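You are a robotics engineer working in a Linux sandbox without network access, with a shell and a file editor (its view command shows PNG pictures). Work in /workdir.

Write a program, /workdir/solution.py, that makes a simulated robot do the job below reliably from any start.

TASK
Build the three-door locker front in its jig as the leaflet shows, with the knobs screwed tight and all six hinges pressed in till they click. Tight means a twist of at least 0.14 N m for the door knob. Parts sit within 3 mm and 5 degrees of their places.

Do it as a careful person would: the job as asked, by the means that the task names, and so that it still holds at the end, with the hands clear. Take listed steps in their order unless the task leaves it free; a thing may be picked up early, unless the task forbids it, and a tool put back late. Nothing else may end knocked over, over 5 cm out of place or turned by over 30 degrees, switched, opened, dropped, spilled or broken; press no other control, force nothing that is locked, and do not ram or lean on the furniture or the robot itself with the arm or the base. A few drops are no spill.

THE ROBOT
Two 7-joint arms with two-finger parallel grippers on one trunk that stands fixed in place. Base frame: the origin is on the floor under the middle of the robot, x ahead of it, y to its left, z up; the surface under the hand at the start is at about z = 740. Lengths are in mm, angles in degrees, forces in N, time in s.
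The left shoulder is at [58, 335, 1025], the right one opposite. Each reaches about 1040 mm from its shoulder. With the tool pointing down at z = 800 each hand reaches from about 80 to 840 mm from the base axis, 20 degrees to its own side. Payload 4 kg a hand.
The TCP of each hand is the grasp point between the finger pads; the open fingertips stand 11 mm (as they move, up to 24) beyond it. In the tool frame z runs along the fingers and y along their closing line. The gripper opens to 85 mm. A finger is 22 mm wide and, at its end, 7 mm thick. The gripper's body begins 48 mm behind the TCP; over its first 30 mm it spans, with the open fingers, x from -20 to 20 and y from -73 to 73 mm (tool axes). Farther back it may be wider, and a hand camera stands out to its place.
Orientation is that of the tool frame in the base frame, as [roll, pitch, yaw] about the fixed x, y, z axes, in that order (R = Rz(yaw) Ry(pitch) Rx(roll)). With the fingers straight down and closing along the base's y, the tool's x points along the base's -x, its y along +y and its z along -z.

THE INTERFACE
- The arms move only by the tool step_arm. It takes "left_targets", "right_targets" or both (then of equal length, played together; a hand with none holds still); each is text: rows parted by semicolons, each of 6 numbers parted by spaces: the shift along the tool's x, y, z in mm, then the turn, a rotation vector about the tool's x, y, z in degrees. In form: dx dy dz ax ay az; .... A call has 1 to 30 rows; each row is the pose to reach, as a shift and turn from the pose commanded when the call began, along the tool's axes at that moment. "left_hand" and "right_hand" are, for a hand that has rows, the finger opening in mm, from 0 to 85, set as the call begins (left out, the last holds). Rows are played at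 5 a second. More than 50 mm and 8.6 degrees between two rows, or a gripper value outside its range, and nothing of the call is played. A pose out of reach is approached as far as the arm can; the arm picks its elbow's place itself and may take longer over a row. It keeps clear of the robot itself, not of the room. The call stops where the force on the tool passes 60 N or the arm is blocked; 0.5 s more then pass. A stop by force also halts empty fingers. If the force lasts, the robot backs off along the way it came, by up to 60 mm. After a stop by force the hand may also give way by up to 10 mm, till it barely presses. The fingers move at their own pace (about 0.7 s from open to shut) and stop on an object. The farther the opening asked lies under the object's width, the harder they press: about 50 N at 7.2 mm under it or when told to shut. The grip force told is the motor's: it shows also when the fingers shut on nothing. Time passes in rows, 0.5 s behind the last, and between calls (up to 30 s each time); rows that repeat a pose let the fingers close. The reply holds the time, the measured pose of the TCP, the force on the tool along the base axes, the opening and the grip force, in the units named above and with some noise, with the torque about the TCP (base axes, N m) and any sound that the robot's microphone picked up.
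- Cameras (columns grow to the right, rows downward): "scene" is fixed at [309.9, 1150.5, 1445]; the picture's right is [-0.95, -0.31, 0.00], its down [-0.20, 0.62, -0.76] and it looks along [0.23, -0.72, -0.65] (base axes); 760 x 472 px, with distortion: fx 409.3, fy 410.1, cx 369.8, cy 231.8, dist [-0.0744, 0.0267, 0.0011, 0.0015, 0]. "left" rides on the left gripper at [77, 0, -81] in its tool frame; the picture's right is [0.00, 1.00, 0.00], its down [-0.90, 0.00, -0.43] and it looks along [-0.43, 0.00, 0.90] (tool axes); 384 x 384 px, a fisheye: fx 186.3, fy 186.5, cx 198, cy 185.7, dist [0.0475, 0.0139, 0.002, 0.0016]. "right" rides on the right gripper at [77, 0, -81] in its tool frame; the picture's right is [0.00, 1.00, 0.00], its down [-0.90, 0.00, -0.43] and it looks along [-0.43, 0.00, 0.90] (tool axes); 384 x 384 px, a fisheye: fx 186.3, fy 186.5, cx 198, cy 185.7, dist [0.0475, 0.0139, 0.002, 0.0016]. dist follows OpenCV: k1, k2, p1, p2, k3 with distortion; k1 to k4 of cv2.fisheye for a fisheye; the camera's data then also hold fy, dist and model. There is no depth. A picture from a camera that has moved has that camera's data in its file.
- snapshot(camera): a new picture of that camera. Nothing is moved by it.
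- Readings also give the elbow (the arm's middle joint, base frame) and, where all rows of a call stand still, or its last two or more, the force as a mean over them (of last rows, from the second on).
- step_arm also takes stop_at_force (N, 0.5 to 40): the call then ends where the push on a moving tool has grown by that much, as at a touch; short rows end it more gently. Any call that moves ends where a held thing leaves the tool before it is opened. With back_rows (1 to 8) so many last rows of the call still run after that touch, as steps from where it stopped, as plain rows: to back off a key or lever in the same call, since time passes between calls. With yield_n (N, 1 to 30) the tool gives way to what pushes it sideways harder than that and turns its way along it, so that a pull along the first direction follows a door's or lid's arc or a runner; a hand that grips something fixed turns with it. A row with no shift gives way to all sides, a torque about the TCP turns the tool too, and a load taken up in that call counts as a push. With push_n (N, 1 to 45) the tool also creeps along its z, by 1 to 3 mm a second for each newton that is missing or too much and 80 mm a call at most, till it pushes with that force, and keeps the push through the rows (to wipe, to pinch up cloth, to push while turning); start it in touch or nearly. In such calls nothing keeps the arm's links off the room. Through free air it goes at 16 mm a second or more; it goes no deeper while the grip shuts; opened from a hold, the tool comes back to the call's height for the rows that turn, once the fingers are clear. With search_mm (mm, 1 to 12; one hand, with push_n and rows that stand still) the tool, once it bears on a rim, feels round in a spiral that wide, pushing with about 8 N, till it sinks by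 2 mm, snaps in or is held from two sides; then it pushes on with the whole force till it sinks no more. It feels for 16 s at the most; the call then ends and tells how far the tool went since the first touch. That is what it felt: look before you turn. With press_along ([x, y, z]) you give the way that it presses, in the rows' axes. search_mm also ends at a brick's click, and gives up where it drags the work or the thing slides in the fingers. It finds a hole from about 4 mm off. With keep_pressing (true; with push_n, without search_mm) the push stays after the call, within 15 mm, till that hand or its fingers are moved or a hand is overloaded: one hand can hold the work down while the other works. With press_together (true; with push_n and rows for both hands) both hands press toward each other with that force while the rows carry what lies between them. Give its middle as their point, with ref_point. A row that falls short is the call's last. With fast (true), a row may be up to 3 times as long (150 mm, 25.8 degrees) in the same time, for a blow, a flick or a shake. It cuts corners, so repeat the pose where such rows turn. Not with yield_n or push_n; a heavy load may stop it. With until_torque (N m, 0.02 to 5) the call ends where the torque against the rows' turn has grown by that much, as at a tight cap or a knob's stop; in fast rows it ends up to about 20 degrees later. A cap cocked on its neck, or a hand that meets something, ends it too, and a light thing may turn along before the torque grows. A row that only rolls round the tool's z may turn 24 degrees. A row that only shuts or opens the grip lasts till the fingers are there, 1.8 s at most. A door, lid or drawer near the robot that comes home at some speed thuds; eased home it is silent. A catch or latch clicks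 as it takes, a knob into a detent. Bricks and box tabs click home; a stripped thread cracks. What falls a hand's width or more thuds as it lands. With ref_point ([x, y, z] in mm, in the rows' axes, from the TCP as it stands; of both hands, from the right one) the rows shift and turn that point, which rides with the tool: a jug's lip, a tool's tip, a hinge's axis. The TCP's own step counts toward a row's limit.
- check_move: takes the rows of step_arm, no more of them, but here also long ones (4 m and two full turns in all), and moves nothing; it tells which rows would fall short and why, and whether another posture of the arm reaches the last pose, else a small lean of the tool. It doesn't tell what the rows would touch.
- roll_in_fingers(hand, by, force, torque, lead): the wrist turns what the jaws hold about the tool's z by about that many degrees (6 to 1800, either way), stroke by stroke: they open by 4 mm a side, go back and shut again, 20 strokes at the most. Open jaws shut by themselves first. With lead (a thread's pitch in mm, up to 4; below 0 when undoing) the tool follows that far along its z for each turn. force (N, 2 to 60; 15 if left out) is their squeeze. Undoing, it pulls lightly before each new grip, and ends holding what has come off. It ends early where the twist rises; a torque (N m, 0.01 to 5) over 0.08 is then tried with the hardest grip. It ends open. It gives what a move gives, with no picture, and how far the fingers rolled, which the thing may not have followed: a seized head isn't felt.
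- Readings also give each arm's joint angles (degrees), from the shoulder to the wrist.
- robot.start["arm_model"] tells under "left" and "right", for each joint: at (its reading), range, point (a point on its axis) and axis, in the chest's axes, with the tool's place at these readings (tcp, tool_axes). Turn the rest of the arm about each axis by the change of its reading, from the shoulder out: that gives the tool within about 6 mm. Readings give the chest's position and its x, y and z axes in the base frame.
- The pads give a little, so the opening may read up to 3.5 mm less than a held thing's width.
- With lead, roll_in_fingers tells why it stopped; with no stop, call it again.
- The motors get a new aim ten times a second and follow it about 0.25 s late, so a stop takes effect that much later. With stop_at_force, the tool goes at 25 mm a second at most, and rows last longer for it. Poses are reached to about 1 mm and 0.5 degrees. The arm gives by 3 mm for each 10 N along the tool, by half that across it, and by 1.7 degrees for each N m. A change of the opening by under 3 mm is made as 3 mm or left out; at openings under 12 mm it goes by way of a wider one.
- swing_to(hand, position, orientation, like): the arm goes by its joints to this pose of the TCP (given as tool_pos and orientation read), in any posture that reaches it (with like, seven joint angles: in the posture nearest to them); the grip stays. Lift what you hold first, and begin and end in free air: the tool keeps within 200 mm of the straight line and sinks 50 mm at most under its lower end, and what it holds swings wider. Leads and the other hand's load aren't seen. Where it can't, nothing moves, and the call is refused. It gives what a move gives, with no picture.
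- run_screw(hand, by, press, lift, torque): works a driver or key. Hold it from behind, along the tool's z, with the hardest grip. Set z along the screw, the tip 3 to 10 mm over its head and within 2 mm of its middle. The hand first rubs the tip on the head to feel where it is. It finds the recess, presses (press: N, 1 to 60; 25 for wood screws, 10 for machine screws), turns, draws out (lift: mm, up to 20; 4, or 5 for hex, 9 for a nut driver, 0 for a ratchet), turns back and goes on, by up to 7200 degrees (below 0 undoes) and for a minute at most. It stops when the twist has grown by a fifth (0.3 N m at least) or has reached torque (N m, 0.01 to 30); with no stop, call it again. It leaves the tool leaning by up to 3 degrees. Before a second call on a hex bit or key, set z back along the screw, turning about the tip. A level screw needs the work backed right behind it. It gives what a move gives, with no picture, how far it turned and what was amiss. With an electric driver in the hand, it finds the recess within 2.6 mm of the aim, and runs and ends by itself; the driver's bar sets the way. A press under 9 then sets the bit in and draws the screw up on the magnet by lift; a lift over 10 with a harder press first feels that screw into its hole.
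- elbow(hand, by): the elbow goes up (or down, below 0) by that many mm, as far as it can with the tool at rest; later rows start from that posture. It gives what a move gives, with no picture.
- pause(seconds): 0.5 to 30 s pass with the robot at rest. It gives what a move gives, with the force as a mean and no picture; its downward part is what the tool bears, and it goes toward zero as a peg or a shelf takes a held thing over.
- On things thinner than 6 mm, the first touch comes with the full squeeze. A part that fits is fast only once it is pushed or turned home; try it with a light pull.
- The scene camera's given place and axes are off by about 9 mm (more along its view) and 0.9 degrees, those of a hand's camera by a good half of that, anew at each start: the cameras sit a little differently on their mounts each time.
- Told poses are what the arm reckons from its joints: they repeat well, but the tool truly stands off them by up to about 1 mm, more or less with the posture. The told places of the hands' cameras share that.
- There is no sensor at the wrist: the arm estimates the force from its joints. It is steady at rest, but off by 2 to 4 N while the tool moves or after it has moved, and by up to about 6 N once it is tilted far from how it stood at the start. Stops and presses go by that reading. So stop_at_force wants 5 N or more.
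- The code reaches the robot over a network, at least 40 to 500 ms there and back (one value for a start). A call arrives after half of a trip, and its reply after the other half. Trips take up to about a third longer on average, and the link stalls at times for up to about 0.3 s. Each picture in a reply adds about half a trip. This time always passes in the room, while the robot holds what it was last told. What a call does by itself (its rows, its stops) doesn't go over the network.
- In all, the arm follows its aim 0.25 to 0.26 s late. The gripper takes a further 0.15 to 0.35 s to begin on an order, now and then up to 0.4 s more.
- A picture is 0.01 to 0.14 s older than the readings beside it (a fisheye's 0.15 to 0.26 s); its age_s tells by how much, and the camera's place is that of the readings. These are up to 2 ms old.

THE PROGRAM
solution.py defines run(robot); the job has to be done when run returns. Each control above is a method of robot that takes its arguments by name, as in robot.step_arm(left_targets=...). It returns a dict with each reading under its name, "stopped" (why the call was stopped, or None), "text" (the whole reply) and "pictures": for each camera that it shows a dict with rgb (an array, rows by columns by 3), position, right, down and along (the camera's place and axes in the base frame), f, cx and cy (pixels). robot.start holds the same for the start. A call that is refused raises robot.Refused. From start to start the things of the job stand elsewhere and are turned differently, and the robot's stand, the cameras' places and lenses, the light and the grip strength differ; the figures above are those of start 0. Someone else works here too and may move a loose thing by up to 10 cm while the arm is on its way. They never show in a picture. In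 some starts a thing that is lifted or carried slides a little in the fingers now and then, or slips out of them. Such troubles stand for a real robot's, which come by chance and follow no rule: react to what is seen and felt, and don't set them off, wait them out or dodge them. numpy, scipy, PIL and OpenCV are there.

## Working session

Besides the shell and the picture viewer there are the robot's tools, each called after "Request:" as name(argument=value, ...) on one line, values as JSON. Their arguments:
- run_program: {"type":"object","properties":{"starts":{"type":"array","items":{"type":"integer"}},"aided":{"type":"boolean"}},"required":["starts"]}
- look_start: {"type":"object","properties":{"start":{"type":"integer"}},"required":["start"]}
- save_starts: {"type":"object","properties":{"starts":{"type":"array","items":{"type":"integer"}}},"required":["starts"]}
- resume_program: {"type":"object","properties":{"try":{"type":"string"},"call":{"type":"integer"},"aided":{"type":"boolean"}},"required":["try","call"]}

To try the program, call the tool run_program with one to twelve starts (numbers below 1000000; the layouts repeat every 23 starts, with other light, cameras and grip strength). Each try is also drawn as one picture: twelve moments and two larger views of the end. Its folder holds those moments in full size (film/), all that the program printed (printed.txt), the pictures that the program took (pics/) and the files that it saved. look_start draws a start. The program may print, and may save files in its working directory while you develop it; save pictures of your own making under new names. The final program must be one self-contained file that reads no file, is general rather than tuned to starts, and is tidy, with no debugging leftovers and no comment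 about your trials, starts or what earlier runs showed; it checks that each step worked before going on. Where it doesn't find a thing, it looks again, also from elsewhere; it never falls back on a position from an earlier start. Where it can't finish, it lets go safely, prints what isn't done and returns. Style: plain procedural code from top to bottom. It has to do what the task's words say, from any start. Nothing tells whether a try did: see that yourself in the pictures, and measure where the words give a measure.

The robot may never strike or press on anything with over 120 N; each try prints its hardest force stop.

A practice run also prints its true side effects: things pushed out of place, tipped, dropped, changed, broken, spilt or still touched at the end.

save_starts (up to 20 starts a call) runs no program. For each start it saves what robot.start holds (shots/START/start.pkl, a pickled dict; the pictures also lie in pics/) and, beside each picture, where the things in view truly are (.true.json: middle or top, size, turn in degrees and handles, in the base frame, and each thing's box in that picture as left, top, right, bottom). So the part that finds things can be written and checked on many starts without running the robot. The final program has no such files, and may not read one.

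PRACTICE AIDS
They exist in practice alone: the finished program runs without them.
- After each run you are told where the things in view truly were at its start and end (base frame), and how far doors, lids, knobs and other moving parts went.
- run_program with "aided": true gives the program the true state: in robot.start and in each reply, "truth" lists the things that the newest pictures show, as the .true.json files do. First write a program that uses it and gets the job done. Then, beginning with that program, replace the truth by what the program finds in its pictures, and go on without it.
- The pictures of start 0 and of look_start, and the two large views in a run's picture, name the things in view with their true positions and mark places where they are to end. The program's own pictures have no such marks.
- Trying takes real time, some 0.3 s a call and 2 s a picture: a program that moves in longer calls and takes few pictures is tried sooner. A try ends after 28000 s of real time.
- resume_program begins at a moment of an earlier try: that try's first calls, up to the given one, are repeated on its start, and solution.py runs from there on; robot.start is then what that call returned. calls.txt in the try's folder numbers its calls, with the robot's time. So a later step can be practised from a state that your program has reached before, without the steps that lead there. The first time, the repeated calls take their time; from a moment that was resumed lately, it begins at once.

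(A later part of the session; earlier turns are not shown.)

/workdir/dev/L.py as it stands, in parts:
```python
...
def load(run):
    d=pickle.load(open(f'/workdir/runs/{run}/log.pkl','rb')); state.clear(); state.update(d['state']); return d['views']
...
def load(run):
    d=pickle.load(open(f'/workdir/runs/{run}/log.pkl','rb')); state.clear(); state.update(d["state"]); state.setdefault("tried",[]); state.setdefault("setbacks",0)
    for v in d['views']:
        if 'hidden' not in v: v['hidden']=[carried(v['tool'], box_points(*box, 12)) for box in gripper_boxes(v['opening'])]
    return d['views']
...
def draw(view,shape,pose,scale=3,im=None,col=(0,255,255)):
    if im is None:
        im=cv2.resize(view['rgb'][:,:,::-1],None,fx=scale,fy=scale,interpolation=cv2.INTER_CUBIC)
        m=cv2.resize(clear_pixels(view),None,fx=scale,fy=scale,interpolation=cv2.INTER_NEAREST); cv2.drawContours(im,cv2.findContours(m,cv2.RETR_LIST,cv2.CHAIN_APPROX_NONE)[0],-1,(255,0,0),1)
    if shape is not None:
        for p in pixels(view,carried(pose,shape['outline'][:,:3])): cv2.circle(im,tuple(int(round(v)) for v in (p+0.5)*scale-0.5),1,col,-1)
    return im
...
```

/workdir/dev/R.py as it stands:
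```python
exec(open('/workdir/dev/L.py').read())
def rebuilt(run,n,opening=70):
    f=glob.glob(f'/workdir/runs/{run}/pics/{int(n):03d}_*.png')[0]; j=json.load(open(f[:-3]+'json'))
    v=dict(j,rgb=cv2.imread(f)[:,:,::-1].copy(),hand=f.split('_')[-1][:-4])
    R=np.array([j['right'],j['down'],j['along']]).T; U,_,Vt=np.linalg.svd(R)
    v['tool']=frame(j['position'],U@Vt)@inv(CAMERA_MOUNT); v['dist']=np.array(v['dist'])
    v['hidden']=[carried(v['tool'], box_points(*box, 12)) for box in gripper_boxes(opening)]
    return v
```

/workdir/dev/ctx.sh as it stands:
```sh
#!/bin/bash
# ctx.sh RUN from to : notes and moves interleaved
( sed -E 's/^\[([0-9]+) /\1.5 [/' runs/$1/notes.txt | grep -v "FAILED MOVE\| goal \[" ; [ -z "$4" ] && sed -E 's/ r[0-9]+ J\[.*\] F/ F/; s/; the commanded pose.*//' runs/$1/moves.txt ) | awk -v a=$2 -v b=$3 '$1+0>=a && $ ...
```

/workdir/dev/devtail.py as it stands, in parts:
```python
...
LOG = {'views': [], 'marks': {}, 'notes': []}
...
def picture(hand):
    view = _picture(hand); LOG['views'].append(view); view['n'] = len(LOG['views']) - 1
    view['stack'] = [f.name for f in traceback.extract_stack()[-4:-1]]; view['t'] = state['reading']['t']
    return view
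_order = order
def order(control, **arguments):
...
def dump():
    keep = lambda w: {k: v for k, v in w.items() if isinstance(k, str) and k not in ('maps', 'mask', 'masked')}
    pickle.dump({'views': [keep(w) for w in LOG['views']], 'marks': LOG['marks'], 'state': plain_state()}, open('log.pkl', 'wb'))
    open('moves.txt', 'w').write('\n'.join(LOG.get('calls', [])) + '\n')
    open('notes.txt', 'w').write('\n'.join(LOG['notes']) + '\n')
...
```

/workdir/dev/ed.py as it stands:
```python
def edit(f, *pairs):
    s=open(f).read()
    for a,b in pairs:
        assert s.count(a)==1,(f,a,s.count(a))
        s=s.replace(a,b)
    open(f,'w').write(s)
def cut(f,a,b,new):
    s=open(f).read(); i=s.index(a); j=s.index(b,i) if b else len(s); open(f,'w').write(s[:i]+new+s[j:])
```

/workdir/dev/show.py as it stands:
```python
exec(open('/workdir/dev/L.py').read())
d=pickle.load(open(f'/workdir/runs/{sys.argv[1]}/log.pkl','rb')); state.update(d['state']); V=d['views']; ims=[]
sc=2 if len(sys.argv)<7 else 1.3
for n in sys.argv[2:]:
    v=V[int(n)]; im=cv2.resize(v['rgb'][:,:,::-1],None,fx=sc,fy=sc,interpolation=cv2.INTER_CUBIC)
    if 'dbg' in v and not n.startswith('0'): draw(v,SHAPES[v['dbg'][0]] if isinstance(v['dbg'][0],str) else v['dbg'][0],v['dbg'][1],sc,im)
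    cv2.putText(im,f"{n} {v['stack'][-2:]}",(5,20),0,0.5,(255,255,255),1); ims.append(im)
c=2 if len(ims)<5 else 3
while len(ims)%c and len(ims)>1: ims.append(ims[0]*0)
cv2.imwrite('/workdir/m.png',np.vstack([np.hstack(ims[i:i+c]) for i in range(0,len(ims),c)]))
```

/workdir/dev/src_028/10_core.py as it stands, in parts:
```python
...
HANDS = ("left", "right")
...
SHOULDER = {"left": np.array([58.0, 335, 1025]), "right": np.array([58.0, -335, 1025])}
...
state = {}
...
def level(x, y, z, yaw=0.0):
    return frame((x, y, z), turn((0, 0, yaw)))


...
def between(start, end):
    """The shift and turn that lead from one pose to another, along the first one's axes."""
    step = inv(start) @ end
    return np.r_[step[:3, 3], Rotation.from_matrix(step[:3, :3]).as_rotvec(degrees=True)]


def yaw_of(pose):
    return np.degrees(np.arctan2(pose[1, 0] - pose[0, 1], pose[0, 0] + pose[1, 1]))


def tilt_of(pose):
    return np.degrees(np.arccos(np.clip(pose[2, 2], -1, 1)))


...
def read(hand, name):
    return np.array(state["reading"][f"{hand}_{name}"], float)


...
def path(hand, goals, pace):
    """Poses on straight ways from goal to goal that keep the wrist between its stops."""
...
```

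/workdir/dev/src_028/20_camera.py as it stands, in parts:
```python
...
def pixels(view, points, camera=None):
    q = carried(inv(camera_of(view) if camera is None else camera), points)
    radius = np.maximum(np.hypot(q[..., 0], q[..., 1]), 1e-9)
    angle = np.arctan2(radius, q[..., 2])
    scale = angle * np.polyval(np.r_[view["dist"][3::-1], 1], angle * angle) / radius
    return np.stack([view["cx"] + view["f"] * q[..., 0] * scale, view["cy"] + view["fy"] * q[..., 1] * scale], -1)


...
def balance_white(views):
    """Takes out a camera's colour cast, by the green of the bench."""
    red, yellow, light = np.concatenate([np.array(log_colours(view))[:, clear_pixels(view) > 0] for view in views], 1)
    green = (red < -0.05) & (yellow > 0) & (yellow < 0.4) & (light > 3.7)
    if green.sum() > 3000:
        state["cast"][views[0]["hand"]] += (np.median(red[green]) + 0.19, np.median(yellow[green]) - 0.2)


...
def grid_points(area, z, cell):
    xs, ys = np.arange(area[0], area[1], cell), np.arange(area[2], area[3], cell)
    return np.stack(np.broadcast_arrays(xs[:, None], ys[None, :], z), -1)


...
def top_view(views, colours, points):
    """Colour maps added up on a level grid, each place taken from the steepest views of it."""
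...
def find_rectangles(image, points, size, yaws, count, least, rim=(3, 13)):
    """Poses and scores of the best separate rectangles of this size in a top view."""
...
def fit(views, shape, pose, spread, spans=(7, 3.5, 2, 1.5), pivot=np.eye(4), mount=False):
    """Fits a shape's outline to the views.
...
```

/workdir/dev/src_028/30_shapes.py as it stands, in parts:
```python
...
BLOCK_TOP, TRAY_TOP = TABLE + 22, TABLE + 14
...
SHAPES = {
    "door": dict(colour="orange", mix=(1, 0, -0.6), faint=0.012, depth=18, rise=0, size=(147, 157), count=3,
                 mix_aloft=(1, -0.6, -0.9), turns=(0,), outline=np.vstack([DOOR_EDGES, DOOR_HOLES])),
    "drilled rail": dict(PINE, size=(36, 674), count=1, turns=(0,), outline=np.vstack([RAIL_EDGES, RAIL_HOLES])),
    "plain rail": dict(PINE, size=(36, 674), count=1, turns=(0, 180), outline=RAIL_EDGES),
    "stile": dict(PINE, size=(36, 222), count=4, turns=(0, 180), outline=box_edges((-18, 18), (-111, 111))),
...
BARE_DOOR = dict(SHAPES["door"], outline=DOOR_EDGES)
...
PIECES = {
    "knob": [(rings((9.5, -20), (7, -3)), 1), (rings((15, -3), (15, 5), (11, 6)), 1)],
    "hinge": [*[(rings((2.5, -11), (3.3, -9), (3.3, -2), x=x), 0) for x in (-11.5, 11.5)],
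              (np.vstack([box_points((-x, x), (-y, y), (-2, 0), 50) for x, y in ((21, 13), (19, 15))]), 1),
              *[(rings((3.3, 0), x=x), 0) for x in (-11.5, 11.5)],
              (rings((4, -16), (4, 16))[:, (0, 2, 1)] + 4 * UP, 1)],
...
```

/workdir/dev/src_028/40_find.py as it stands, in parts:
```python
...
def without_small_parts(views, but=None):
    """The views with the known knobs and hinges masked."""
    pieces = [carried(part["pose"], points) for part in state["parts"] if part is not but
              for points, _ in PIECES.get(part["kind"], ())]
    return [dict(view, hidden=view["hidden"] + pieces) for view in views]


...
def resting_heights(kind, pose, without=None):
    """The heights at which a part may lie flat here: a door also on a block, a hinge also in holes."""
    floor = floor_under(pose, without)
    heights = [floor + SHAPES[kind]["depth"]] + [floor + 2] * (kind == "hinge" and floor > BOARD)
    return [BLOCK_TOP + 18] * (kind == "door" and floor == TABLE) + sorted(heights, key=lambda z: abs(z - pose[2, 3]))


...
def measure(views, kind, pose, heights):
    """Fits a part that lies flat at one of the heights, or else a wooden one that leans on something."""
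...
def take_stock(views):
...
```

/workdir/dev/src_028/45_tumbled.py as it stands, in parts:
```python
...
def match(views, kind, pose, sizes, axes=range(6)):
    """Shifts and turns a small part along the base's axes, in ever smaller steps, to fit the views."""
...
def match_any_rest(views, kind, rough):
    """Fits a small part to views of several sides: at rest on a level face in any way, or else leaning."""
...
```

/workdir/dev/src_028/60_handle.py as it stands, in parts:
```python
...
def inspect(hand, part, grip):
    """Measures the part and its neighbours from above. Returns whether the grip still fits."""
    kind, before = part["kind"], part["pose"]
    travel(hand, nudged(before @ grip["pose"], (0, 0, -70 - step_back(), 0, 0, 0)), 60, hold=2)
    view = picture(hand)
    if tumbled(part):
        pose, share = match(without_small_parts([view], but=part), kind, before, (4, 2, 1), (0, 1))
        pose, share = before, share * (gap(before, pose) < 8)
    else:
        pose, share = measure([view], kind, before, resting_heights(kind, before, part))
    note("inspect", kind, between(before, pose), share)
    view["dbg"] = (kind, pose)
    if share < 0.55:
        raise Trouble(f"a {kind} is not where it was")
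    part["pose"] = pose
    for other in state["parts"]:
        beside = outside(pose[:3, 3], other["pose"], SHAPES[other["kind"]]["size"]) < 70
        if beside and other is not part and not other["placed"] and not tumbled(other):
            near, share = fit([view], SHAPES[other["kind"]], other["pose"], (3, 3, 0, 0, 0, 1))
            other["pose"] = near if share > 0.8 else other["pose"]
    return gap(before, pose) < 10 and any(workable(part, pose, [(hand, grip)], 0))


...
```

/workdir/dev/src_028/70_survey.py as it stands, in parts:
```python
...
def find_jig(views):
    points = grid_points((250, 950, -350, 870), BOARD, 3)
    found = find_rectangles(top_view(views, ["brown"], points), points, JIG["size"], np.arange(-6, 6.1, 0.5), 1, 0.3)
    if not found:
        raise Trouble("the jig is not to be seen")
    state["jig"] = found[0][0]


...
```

```bash
cd /workdir; cat >> dev/R.py <<'E'
def recover(run):
    state.clear(); state.update(parts=[], fixtures=[], mount={hand: np.zeros(6) for hand in HANDS},cast={hand: np.zeros(2) for hand in HANDS},tried=[],setbacks=0)
    names=[f.split('/')[-1][:-4] for f in sorted(glob.glob(f'/workdir/runs/{run}/pics/*.png'))][3:23]; allv=[]
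    for hand,n in (('right',2),('left',4)):
        vs=[rebuilt(run,int(x[:3]),85) for x in names if x.endswith(hand)]; ov,views=vs[:n],vs[n:n+7]; balance_white(ov[:2])
        points = grid_points((200, 900, -600, 1000), BLOCK_TOP + 18, 3)
        doors = find_rectangles(top_view(ov, ["orange"], points), points, (147, 157), range(-45, 45, 3), 3, 0.6)
        pose = min((pose for pose, _ in doors), key=lambda pose: np.linalg.norm(pose[:3, 3] - SHOULDER[hand]))
        for spans in (28, 16, 8), (16, 8, 4), (8, 3, 1.5): pose, share = fit(views, BARE_DOOR, pose, (20, 20, 6, 3, 3, 5), spans, mount=True)
        print(hand,share,state['mount'][hand]); allv+=ov+views
    find_jig(allv); take_stock(allv)
E
cat > dev/t25.py <<'E'
exec(open('/workdir/dev/R.py').read())
run='026_start236'
import os
if not os.path.exists('/tmp/s236.pkl'):
    _n=note; note=lambda *a:None; recover(run); note=_n; pickle.dump(state,open('/tmp/s236.pkl','wb'))
state.update(pickle.load(open('/tmp/s236.pkl','rb')))
state['parts']=[p for p in state['parts'] if p['kind']=='hinge']; state['fixtures'].append((level(590,-118,BLOCK_TOP,2),(100,100)))
ims=[]
for ex,ins in (((467,469,471),477),((497,499,501),506),((528,530,532),537)):
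    views=[rebuilt(run,n) for n in ex]
    pose,share=match_any_rest(without_small_parts(views),'hinge',level(512,-104,758))
    print('exam',pose[:3,3],tilt_of(pose),yaw_of(pose),share)
    edged,ag=fit(views, SHAPES['hinge'], pose, (2, 2, 2, 4, 4, 4), (3, 2, 1.5)); print(' edged',between(pose,edged),ag)
    v=rebuilt(run,ins,60); h=resting_heights('hinge',pose); p,s=measure([v],'hinge',pose,h); print(' inspect',h,between(pose,p),s, match([v],'hinge',pose,(4,2,1),(0,1))[1])
    im=draw(v,SHAPES['hinge'],p,8); c=(pixels(v,p[:3,3])*8).astype(int); ims.append(im[c[1]-250:c[1]+250,c[0]-250:c[0]+250])
cv2.imwrite('m.png',np.hstack(ims))
E
python3 dev/t25.py
```

```text
right 0.9988848260395633 [ 0.72 -0.67  0.76 -0.65 -0.49 -0.03]
left 0.9937793273634816 [ 0.07 -2.95 -4.37  0.32 -0.22  0.7 ]
exam [ 507.5 -103.   751. ] 0.0 180.0 0.8649122635533172
 edged [-0.21  0.02  0.71 -0.87 -0.59 -0.41] 0.32495600846419426
 inspect [751.0] [ 0.1   0.73  0.    0.    0.   -1.14] 0.2965242165242165 0.7957805583594157
exam [ 507.5 -103.5  751. ] 0.0 180.0 0.8775520436392127
 edged [-0.4  -0.13  0.58 -1.02 -0.82 -0.29] 0.3582893417975276
 inspect [751.0] [-0.02 -0.06  0.    0.    0.    0.31] 0.28370370370370374 0.8000432370885788
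exam [ 508. -103.  751.] 0.0 180.0 0.8540963411157696
 edged [ 0.2   0.12  0.05 -1.25 -0.07 -0.16] 0.4078828377324869
 inspect [751.0] [ 0.46  0.3   0.    0.    0.   -0.73] 0.28370370370370374 0.7592379752409714
```

View /workdir/m.png

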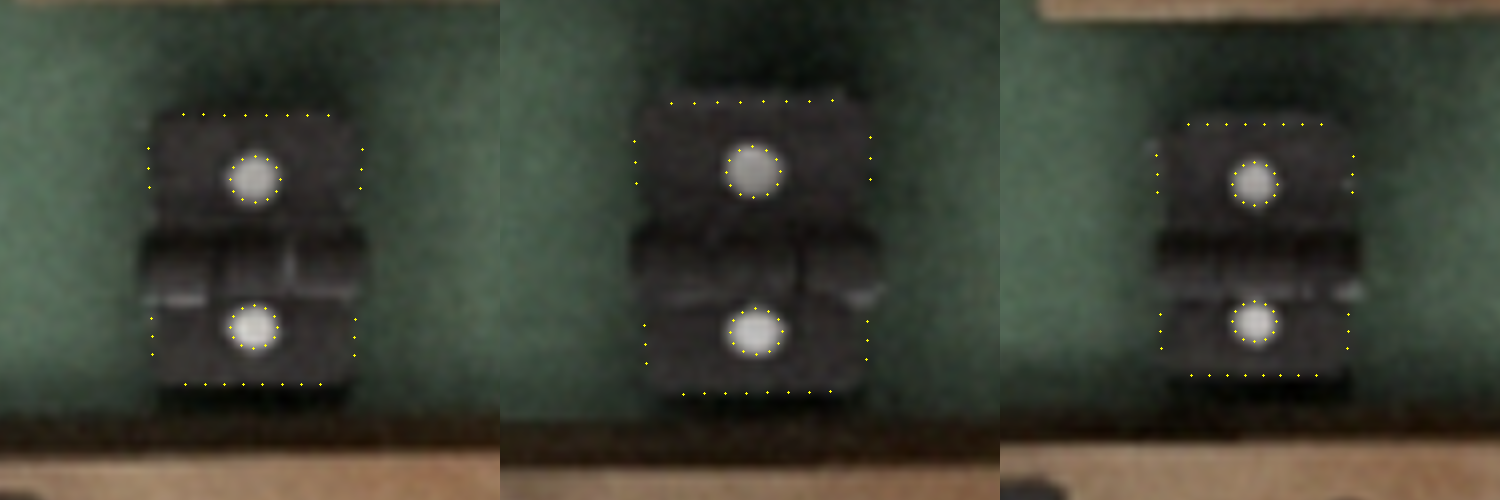

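```bash
cd /workdir/src; cat > /tmp/e.py <<'E'
exec(open('/workdir/dev/ed.py').read())
edit('60_handle.py',('''        pose, share = measure([view], kind, before, resting_heights(kind, before, part))
''','''        pose, share = measure([view], kind, before, resting_heights(kind, before, part))
        if kind in PIECES and share < 0.55:             # a shadow may swallow its edges
            pose, share = match(without_small_parts([view], but=part), kind, before, (4, 2, 1, 0.5), (0, 1))
            share *= share > 0.68
'''))
edit('../dev/devtail.py',("    return view\n","""    if view['n'] > 30:
        for old in LOG['views'][:-20]:
            for k in [k for k in old if not isinstance(k, str) or k in ('maps', 'mask', 'masked')]: del old[k]
    return view
"""))
E
python3 /tmp/e.py; cd ..; for r in 312 317 321 319; do echo == $r; grep -B4 SETBACK runs/028_start$r/notes.txt | grep -v "mark \[" | cut -c1-180; done
```

```text
== 312
[93 t171 v33] inspect stile [ 0.24 -0.16  0.    0.    0.   -0.18] 0.97
[96 t178 v33] take stile [-0.34 -0.13 -1.04  0.    0.    0.11] 36.0
[97 t179 v33] SETBACK a stile did not come up with the fingers 
--
[239 t433 v71] inspect door [ 0.01  0.58  0.    0.    0.   -0.08] 0.98
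[242 t439 v71] take door [-0.14 -0.49 -0.6  -0.3   0.2   0.1 ] 4.5
[245 t442 v72] load door [ 0.33  0.01 -1.53  0.09  1.49  0.1 ] 0.41
[245 t442 v72] SETBACK a door does not sit in the fingers as it should 
--
[294 t561 v84] inspect knob [-0.65 -0.51  0.    0.    0.    0.  ] 0.77
[297 t568 v84] take knob [ 0.14 -0.16 -0.7   0.1  -0.2   0.3 ] 29.6
[299 t572 v84] FAILED MOVE [631.3, -203.4, 826.6] [179.9, 0.3, 29.7] F [-1.0, 1.4, -0.3] M [-0.2, -0.38, 0.01] w 22.10 ['stopped in row 7 (right hand): the held thing left the tool
[299 t572 v84] [11.6 49.2 -1.7 72.3  1.7 58.8 16.2] goal [554.75  64.47 827.7 ] [-150.36   -0.2    -0.1 ] 2
[299 t572 v84] SETBACK the right hand did not get where it was sent (stopped in row 7 (right hand): the held thing left the tool; the commanded pose is now the measured one) 
== 317
[135 t252 v43] inspect stile [ 0.43 -0.58  0.    0.    0.    0.05] 0.95
[138 t258 v43] take stile [-0.04 -0.07  0.36  0.2  -0.1  -0.14] 35.9
[139 t260 v43] SETBACK a stile did not come up with the fingers 
== 321
[132 t246 v45] step stile fit right 0.00 [ 736.41 -233.41] [ 499.26 -134.5 ] 0.00
[137 t258 v47] inspect stile [ 0.24 -1.08  0.    0.    0.   -0.07] 0.97
[139 t262 v47] SETBACK the fingers met something at a stile 
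== 319
[139 t309 v43] take stile [ 0.52 -0.23 -0.64 -0.1  -0.    0.21] 35.9
[142 t313 v44] load stile [-0.04 -0.37  0.09  0.29  0.12  0.05] 0.97
[143 t315 v44] FAILED MOVE [633.3, 67.2, 810.3] [-179.5, -0.3, -60.4] F [0.8, 0.9, 0.1] M [0.01, 0.24, 0.08] w 0.00 ['stopped in row 5 (left hand): the held thing left the tool; th
[143 t315 v44] [ 14.2  58.3 -24.7  60.7  23.4  64.9  22.4] goal [500.04 112.79 810.41] [179.89   0.29  -0.12] 2
[143 t315 v44] SETBACK the left hand did not get where it was sent (stopped in row 5 (left hand): the held thing left the tool; the commanded pose is now the measured one) 
--
[178 t380 v55] inspect stile [ 0.58 -0.28  0.    0.    0.   -0.03] 0.97
[181 t388 v55] take stile [ 0.04 -0.09 -0.34 -0.   -0.1  -0.14] 35.9
[184 t391 v56] load stile [-0.05 -0.09  0.05  0.21 -0.04  0.52] 0.28
[184 t391 v56] SETBACK a stile does not sit in the fingers as it should 
--
[190 t404 v56] step stile fit left 0.00 [673.89 654.64] [499.32 503.92] 0.00
[194 t412 v58] inspect stile [-0.    0.    0.    0.    0.    0.53] 0.21
[194 t412 v58] SETBACK a stile is not where it was 
--
[285 t635 v84] inspect knob [-0.17 -0.12  0.    0.    0.    0.  ] 0.80
[288 t642 v84] take knob [-0.53  0.15 -0.2  -0.1  -0.    0.2 ] 29.6
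[290 t646 v84] FAILED MOVE [588.8, -207.8, 827.6] [-179.9, 0.0, -30.2] F [0.0, -0.7, -0.5] M [0.11, -0.11, -0.09] w 23.30 ['stopped in row 4 (right hand): the held thing left the t
[290 t646 v84] [  1.8  45.9 -19.5  82.7  17.   54.2 -56. ] goal [454.03  14.65 827.2 ] [-210.13    0.      0.1 ] 2
[290 t646 v84] SETBACK the right hand did not get where it was sent (stopped in row 4 (right hand): the held thing left the tool; the commanded pose is now the measured one) 
--
[300 t662 v88] step knob fit right 0 [ 637.34 -330.4 ] [454.45  13.86] 0.00
[302 t666 v89] stud [-0.1  0.8  0. ] 0.98
[304 t671 v90] inspect knob [-0.45  0.02  0.    0.    0.    0.  ] 0.80
[307 t678 v90] take knob [ 0.09 -0.11 -0.2   0.2  -0.3   0.  ] 29.6
[308 t681 v90] SETBACK a knob did not come up with the fingers 
--
[318 t696 v94] step knob fit right 0 [ 602.17 -189.97] [454.45  13.86] 0.00
[320 t701 v95] stud [0.23 0.56 0.  ] 0.98
[322 t705 v96] inspect knob [ 0.08 -0.5   0.    0.    0.    0.  ] 0.99
[325 t712 v96] take knob [-0.2   0.41 -1.    0.2   0.3  -0.  ] 29.6
[326 t714 v96] SETBACK a knob did not come up with the fingers 
```

```bash
cd /workdir; export W=260; bash dev/ctx.sh 028_start312 94 99; echo; bash dev/ctx.sh 028_start317 136 141; echo; bash dev/ctx.sh 028_start321 137 142; echo; bash dev/ctx.sh 028_start319 305 310;  bash dev/ctx.sh 028_start319 323 328; python3 dev/show.py 028_start312 33 72; cp m.png m2.png;  python3 dev/show.py 028_start319 55 56 58 59; python3 - <<'E'
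import cv2,numpy as np
a=cv2.imread('/workdir/m.png');b=cv2.imread('/workdir/m2.png'); cv2.imwrite('/workdir/m.png',cv2.resize(np.vstack([b,a]),None,fx=.75,fy=.75,interpolation=cv2.INTER_AREA))
E
```

```text
94 t173 grasp/move step l [771.8 440.3 792.8] [260. -0. -0.] F[-0.5 -0.3 -1.4] w47.2 
95 t176 carry_out/grasp step l [771.3 439.9 767.4] [260. 0. -0.] F[ 0.4 -0.4 -0.2] w47.2 
96 t178 carry_out/grasp step l [771.4 439.9 767.9] [260. 0. -0.] F[ 0.2 -0.5 0.2] w36.0 
96.5 [t178 v33] take stile [-0.34 -0.13 -1.04 0. 0. 0.11] 36.0
97 t179 carry_out/lift step l [771.9 439.8 792.3] [260. 0. 0.] F[-0.9 0.3 -0.4] w25.3 ['stopped in row 4 (left hand): the held thing left the tool
97.5 [t179 v33] SETBACK a stile did not come up with the fingers 
98 t181 install/let_go step l [771.7 439.7 792.5] [260. -0. 0.] F[-0.8 0.3 -0.8] w35.2 
99 t183 run/install step l [771.4 439.8 842.6] [260. 0. 0.] F[ 0.1 1. -0.2] w35.2 

136 t254 grasp/move step r [ 728.4 -209.7 793.4] [-265. -0. -0.] F[-0.9 -0.6 1.5] w47.2 
137 t256 carry_out/grasp step r [ 729. -209.7 766.5] [-265. -0. -0.] F[-2.1 -0.3 1. ] w47.2 
138 t258 carry_out/grasp step r [ 729. -209.7 766.5] [-265. -0. -0.] F[-1.7 0.1 1.2] w35.9 
138.5 [t258 v43] take stile [-0.04 -0.07 0.36 0.2 -0.1 -0.14] 35.9
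139 t260 carry_out/lift step r [ 729.7 -209.9 796.5] [-265. -0. -0.] F[-0.9 -1. -3.1] w0.0 ['stopped in row 6 (right hand): the held thing left the tool
139.5 [t260 v43] SETBACK a stile did not come up with the fingers 
140 t262 install/let_go step r [ 729.5 -210. 796.2] [-265. -0. -0.] F[-0.8 -1.1 -3.1] w23.9 
141 t264 run/install step r [ 729.3 -209.5 847.3] [-265. -0. -0.] F[ 1.2 -1.1 0. ] w23.9 

137.5 [t258 v47] inspect stile [ 0.24 -1.08 0. 0. 0. -0.07] 0.97
138 t260 grasp/move step r [ 735.9 -234.4 792.1] [-118. -0. -0.] F[ 0.5 0.5 -1. ] w47.3 
139 t262 carry_out/grasp step r [ 736.6 -234.5 773.2] [-118. 0. 0.] F[1.7 1.4 0.3] w47.3 ["stopped in row 9 (right hand): the force on the tool changed by as much as was asked
139.5 [t262 v47] SETBACK the fingers met something at a stile 
140 t264 install/let_go step r [ 736.3 -234.3 773.1] [-118. -0. -0.] F[1.3 0.9 0.1] w57.1 
141 t265 run/install step r [ 736. -233.9 823.3] [-118. -0. -0.] F[ 1.7 0.8 -0.1] w57.1 
142 t268 travel/move step r [ 695.8 -241.5 948.8] [-171. 0. -0.] F[ 0.3 1.3 -0.1] w70.3 

305 t673 grasp/move step r [ 637.5 -329.8 798.8] [-210. 0. -0.] F[ 0.1 -0.9 1.3] w45.9 
306 t676 carry_out/grasp step r [ 637.6 -329.9 772.9] [-210. -0. -0.] F[0. 0.4 0.2] w45.9 
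307 t678 carry_out/grasp step r [ 637.5 -329.9 773.2] [-210. -0. -0.] F[-0.2 0.8 0.2] w29.6 
307.5 [t678 v90] take knob [ 0.09 -0.11 -0.2 0.2 -0.3 0. ] 29.6
308 t681 carry_out/lift step r [ 637.1 -329.7 802.7] [-210. -0. -0.] F[ 0.9 -0.9 -0.3] w23.7 ['stopped in row 6 (right hand): the held thing left the tool
308.5 [t681 v90] SETBACK a knob did not come up with the fingers 
309 t682 install/let_go step r [ 637.1 -329.6 803. ] [-210. -0. -0.] F[ 0.8 -0.1 -1.2] w33.7 
310 t684 run/install step r [ 637.4 -330. 853. ] [-210. -0. -0.] F[ 0.8 -1.5 -1.4] w33.7 
323 t708 grasp/move step r [ 602.2 -189.7 798.8] [-210. -0. 0.] F[ 0.6 -0.8 0.8] w46.2 
324 t710 carry_out/grasp step r [ 601.3 -190.4 773.5] [-210. 0. -0.] F[-0.4 0.2 0.2] w46.2 
325 t712 carry_out/grasp step r [ 601.3 -190.3 774. ] [-210. 0. -0.] F[0.4 0.9 2.3] w29.6 
325.5 [t712 v96] take knob [-0.2 0.41 -1. 0.2 0.3 -0. ] 29.6
326 t714 carry_out/lift step r [ 601. -190.1 803.4] [-210. 0. -0.] F[-0.2 -0.6 -0.6] w23.3 ['stopped in row 5 (right hand): the held thing left the tool
326.5 [t714 v96] SETBACK a knob did not come up with the fingers 
327 t716 install/let_go step r [ 601. -190.1 803.3] [-210. 0. -0.] F[-0.3 -0.5 -0.6] w33.3 
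328 t718 run/install step r [ 600.9 -190.2 853.8] [-210. 0. -0.] F[ 0.3 -0.5 -1.5] w33.3 
```

View /workdir/m.png

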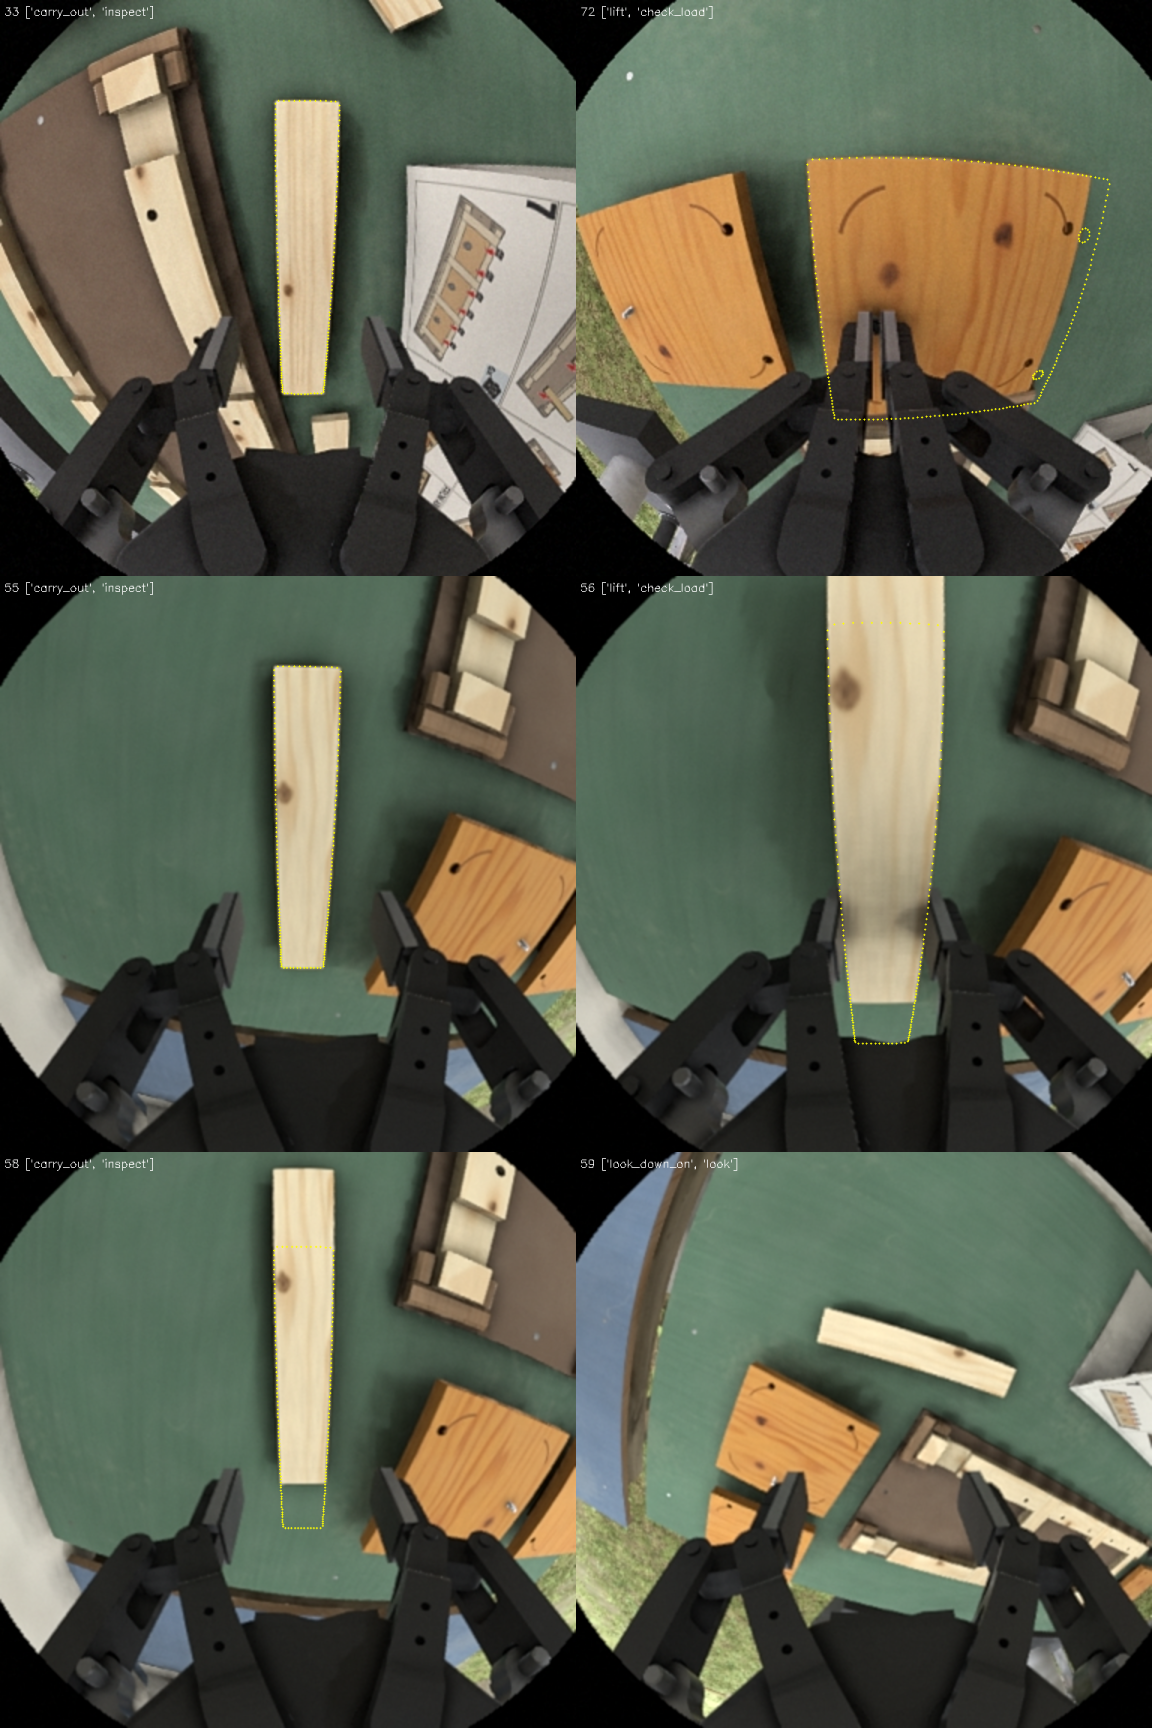

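```bash
cd /workdir; export W=170; grep -n SETBACK runs/028_start313/notes.txt | cut -c1-100;  awk '/hinge did not come up/{f=1} f' runs/028_start313/notes.txt | grep -v "mark \[\|FAILED\| goal " | head -50 | cut -c1-170
```

```text
46:[107 t203 v34] SETBACK the left hand did not get where it was sent (stopped in row 6 (left hand):
56:[128 t235 v41] SETBACK the left hand did not get where it was sent (stopped in row 9 (left hand):
190:[432 t1408 v100] SETBACK a hinge did not come up with the fingers 
210:[476 t1500 v110] SETBACK the left hand did not get where it was sent (stopped in row 12 (left ha
252:[566 t1690 v128] SETBACK the fingers missed a hinge 
260:[585 t1734 v134] SETBACK the fingers missed a hinge 
[432 t1408 v100] SETBACK a hinge did not come up with the fingers 
[442 t1421 v104] examined hinge [ 324.41 -330.64] [ 323.41 -330.14  756.  ] 0.00 0.86
[442 t1421 v104] step hinge fit right 0 [ 323.41 -330.14] [623.6   62.21] 0.00
[446 t1432 v106] inspect hinge [-0.17  0.59  0.    0.    0.    0.21] 0.91
[449 t1439 v106] take hinge [-0.14 -0.15 -1.01  0.    0.    0.11] 31.9
[453 t1448 v107] load hinge [-0.83  0.43  0.22  0.05 -0.04  0.15] 0.88
[455 t1451 v107] down [-0.16  0.21 -1.08 -0.15  0.06 -0.01]
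[455 t1451 v107] askew -0.73 -0.73
[459 t1456 v108] verify hinge [ 0.65  0.15 -1.02 -0.27  0.95  0.21] 0.86
[463 t1469 v108] pressed -1.40 -2.80 [-17.7 -13.3  46.1] heard: snap
[465 t1472 v108] stays heard: snap
[465 t1472 v108] step hinge fit left 0 [ 398.66 -206.43] [624.01 258.21] 0.00
[471 t1488 v110] inspect hinge [-0.17  0.26  0.    0.    0.   -0.4 ] 0.88
[474 t1494 v110] take hinge [-0.29  0.53 -0.31  0.1   0.1  -0.23] 31.9
[476 t1500 v110] SETBACK the left hand did not get where it was sent (stopped in row 12 (left hand): the held thing left the tool; the commanded pose is now the measured 
[487 t1520 v114] edged [-0.13  0.1  -0.28  3.67  0.69  1.53] 0.78
[487 t1520 v114] examined hinge [477.41 -42.64] [478.91 -42.14 777.58] 33.00 0.81
[487 t1520 v114] step hinge fit left 0 [ 398.47 -268.34] [624.01 258.21] 0.00
[492 t1538 v116] inspect hinge [0.13 0.05 0.   0.   0.   0.36] 0.95
[495 t1545 v116] take hinge [ 0.31  0.11 -0.01 -0.2  -0.3  -0.1 ] 31.9
[499 t1554 v117] load hinge [-0.65 -0.23 -0.07  0.05 -0.73  0.14] 0.88
[501 t1558 v117] down [-0.27 -0.31 -0.95  0.05  0.07 -0.16]
[501 t1558 v117] askew -1.88 -2.04
[506 t1564 v118] verify hinge [ 0.15  0.05 -2.77  0.89  1.32  1.17] 0.81
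[509 t1573 v118] pressed -1.30 -2.80 [-17.4   3.4  45.3] heard: snap
[511 t1575 v118] stays heard: snap
[511 t1575 v118] step hinge fit left 0 [ 324.13 -206.37] [624.41 454.21] 0.00
[515 t1584 v120] inspect hinge [ 0.32  0.45  0.    0.    0.   -0.38] 0.95
[518 t1590 v120] take hinge [ 0.05 -0.31  0.09  0.3  -0.1   0.07] 31.9
[523 t1602 v121] load hinge [-0.25 -0.26  0.14  0.08 -0.47 -0.06] 0.88
[525 t1606 v121] down [-0.01 -0.07 -0.86 -0.02 -0.07  0.04]
[525 t1606 v121] askew 0.42 0.46
[529 t1611 v122] verify hinge [ 0.08 -0.07 -2.94  0.08 -0.3   0.02] 0.95
[532 t1619 v122] pressed -1.50 -2.70 [-15.6  -1.9  45.3] heard: snap
[534 t1621 v122] stays heard: snap
[534 t1621 v122] step hinge fit left 0 [ 324.62 -268.32] [624.22 358.21] 0.00
[538 t1629 v124] inspect hinge [-0.3   0.34  0.    0.    0.    0.49] 0.91
[541 t1635 v124] take hinge [ 0.39 -0.48 -0.41  0.    0.3  -0.1 ] 31.9
[546 t1646 v125] load hinge [-0.31 -0.3   0.29 -0.14 -1.16 -0.24] 0.88
[549 t1651 v125] down [-0.28  0.22  3.81  0.05  0.14  0.03]
[550 t1660 v125] search [-0.59 -0.61 -1.12  0.46 -1.36 -0.07]
[550 t1660 v125] askew 0.54 0.48
[554 t1664 v126] verify hinge [-0.36 -0.63 -1.63 -0.02 -0.39  0.03] 0.86
[557 t1673 v126] pressed -1.50 -2.80 [-17.4   1.2  44.1] heard: snap
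[559 t1675 v126] stays heard: snap
[559 t1675 v126] step hinge fit left 4 [478.91 -42.14] [623.81 162.21] 0.00
[563 t1683 v128] inspect hinge [ 0. -0.  0.  0. -0. -0.] 0.78
[566 t1690 v128] take hinge [-0.11  0.37 -0.27  0.21 -0.1   0.17] 34.6
[566 t1690 v128] SETBACK the fingers missed a hinge 
[577 t1711 v132] edged [-0.05  0.15 -0.28  3.07 -0.78 -0.04] 0.80
```

```bash
cd /workdir; awk '/^\[566 /{f=1} f' runs/028_start313/notes.txt | grep -v "mark \[\|FAILED\| goal " | head -32 | cut -c1-170; cat dev/zoom.py; python3 dev/zoom.py 028_start313 128:479:-42:777 130:479:-42:777 131:479:-42:777 134:479:-42:777 137:479:-42:777 140:479:-42:777
```

```text
[566 t1690 v128] take hinge [-0.11  0.37 -0.27  0.21 -0.1   0.17] 34.6
[566 t1690 v128] SETBACK the fingers missed a hinge 
[577 t1711 v132] edged [-0.05  0.15 -0.28  3.07 -0.78 -0.04] 0.80
[577 t1711 v132] examined hinge [483.41 -39.64] [485.91 -40.14 777.58] 33.00 0.81
[577 t1711 v132] step hinge fit left 4 [485.91 -40.14] [623.81 162.21] 0.00
[582 t1728 v134] inspect hinge [0. 0. 0. 0. 0. 0.] 0.75
[585 t1734 v134] take hinge [ 0.5   0.13 -1.09 -0.01 -0.3   0.17] 34.6
[585 t1734 v134] SETBACK the fingers missed a hinge 
[596 t1754 v138] edged [-0.01  0.45 -0.21  3.51 -0.04  0.77] 0.94
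[596 t1754 v138] examined hinge [480.41 -33.64] [483.18 -33.73 777.65] 36.51 0.79
[596 t1754 v138] step hinge fit left 4 [483.18 -33.73] [623.81 162.21] 0.00
[601 t1769 v140] inspect hinge [0. 0. 0. 0. 0. 0.] 0.74
[604 t1777 v140] take hinge [ 0.22  0.13  0.44  0.17 -0.09  0.21] 42.2
[608 t1784 v141] load hinge [-0.17  0.51 -0.64 -4.57  0.15 -0.11] 0.65
[611 t1789 v141] down [-0.15  0.37 -0.54 -0.06 -0.04 -0.11]
[611 t1789 v141] askew -0.38 -0.50
[615 t1794 v142] verify hinge [ 0.22  0.28 -2.04 -1.2   0.32  0.08] 0.94
[618 t1805 v142] pressed -1.30 -2.80 [-18.1   5.3  44.1] heard: snap
[620 t1808 v142] stays heard: snap
[624 t1821 v142] pressed -2.50 -2.80 [-15.1  13.5  44.4] 
[626 t1824 v142] stays 
[630 t1837 v142] pressed -2.70 -2.90 [-16.8  10.8  45. ] 
[632 t1840 v142] stays 
[635 t1848 v142] pressed -2.70 -2.90 [-16.5   7.3  44.5] 
[637 t1850 v142] stays 
[640 t1858 v142] pressed -2.70 -2.90 [-17.    3.7  45.1] 
[642 t1861 v142] stays 
[645 t1870 v142] pressed -2.50 -2.70 [-16.8   2.   44.6] 
[647 t1873 v142] stays 
[650 t1881 v142] pressed -2.60 -2.80 [-17.4  -3.5  44.8] 
[652 t1884 v142] stays 
"zoom.py RUN  n:x:y:z ... : zoomed crops facing the camera"
exec(open('/workdir/dev/L.py').read())
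V=load(sys.argv[1]); ims=[]
for a in sys.argv[2:]:
    n,*p=map(float,a.split(':')); v=V[int(n)]; p=np.array(p)
    C=camera_of(v)[:3,3]; z=p-C; z/=np.linalg.norm(z); x=np.cross(z,UP); x/=np.linalg.norm(x); y=np.cross(z,x)
    u,w=np.meshgrid(np.arange(-35,35,.28),np.arange(-35,35,.28)); m=pixels(v,p+u[...,None]*x+w[...,None]*y).astype(np.float32)
    im=cv2.remap(v['rgb'],m[...,0],m[...,1],cv2.INTER_CUBIC)[:,:,::-1]; im=(255*(im/255)**.6).astype(np.uint8).copy(); cv2.putText(im,f'{int(n)} {np.degrees(np.arcsin(-z[2])):.0f}',(5,15),0,0.5,(255,255,255),1); ims.append(im)
while len(ims)%5 and len(ims)>5: ims.append(ims[0]*0)
cv2.imwrite('/workdir/m.png',np.vstack([np.hstack(ims[i:i+5]) for i in range(0,len(ims),5)]))
```

View /workdir/m.png

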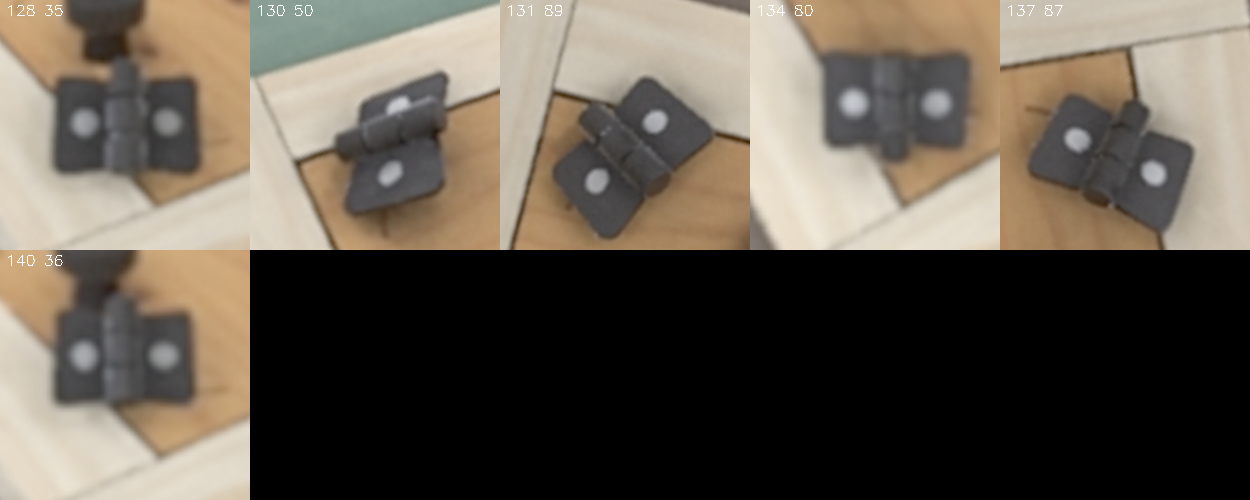

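```bash
cd /workdir; grep -h "take hinge" runs/0[12]*/notes.txt | awk '$NF>33 || $NF<31' | cut -c1-100; echo; grep -H "take knob" runs/02*/notes.txt | awk '$NF>31 || $NF<28.5' | cut -c1-130
```

```text
[596 t1862 v117] take hinge [-0.17 -0.39 -0.39 -0.07 -0.15  0.16] 41.9
[620 t1926 v120] take hinge [-0.86  0.07 -1.    0.    0.1  -0.2 ] 14.4
[439 t1394 v104] take hinge [ 0.5   0.49 -1.58 -0.1   0.3  -0.1 ] 42.1
[432 t1375 v101] take hinge [-0.21 -1.02  0.12  0.2  -0.   -0.37] 42.2
[505 t1559 v114] take hinge [ 0.56 -0.53 -0.91  0.1  -0.1  -0.04] 23.5
[571 t1709 v137] take hinge [ 0.37 -0.11 -0.91  0.2   0.    0.22] 24.5
[588 t1738 v143] take hinge [ 0.59 -0.17 -0.81  0.1   0.1   0.17] 24.5
[617 t1785 v155] take hinge [ 0.25  0.54 -1.01 -0.1   0.1   0.3 ] 24.5
[634 t1813 v161] take hinge [-0.01  0.25 -0.01 -0.3  -0.2   0.07] 24.5
[651 t1843 v167] take hinge [-0.22 -0.47 -0.91 -0.1   0.4  -0.05] 24.5
[668 t1872 v173] take hinge [ 0.39 -0.07 -1.21  0.3   0.1  -0.57] 21.8
[685 t1902 v179] take hinge [ 0.    0.13 -1.01 -0.2  -0.1  -0.01] 23.5
[702 t1932 v185] take hinge [ 0.04  0.14 -1.11 -0.   -0.    0.22] 23.5
[719 t1961 v191] take hinge [ 0.24  0.1  -0.91 -0.2  -0.    0.2 ] 23.5
[553 t1672 v129] take hinge [ 1.22  0.05 -1.84  0.14  0.2   0.23] 42.0
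[645 t1832 v28] take hinge [-0.25 -0.26  0.41 -0.03 -0.2   0.25] 42.2
[665 t1871 v34] take hinge [ 1.04 -0.03 -0.45 -0.14  0.05  0.  ] 42.2
[684 t1903 v40] take hinge [ 0.23  0.11 -1.09  0.07  0.03 -0.2 ] 33.7
[701 t1930 v46] take hinge [ 0.74 -0.05 -0.96 -0.15  0.1  -0.23] 42.2
[566 t1690 v128] take hinge [-0.11  0.37 -0.27  0.21 -0.1   0.17] 34.6
[585 t1734 v134] take hinge [ 0.5   0.13 -1.09 -0.01 -0.3   0.17] 34.6
[604 t1777 v140] take hinge [ 0.22  0.13  0.44  0.17 -0.09  0.21] 42.2

runs/026_start235/notes.txt:[270 t676 v71] take knob [ 0.2   0.32 -0.1  -0.   -0.    0.  ] 22.8
```

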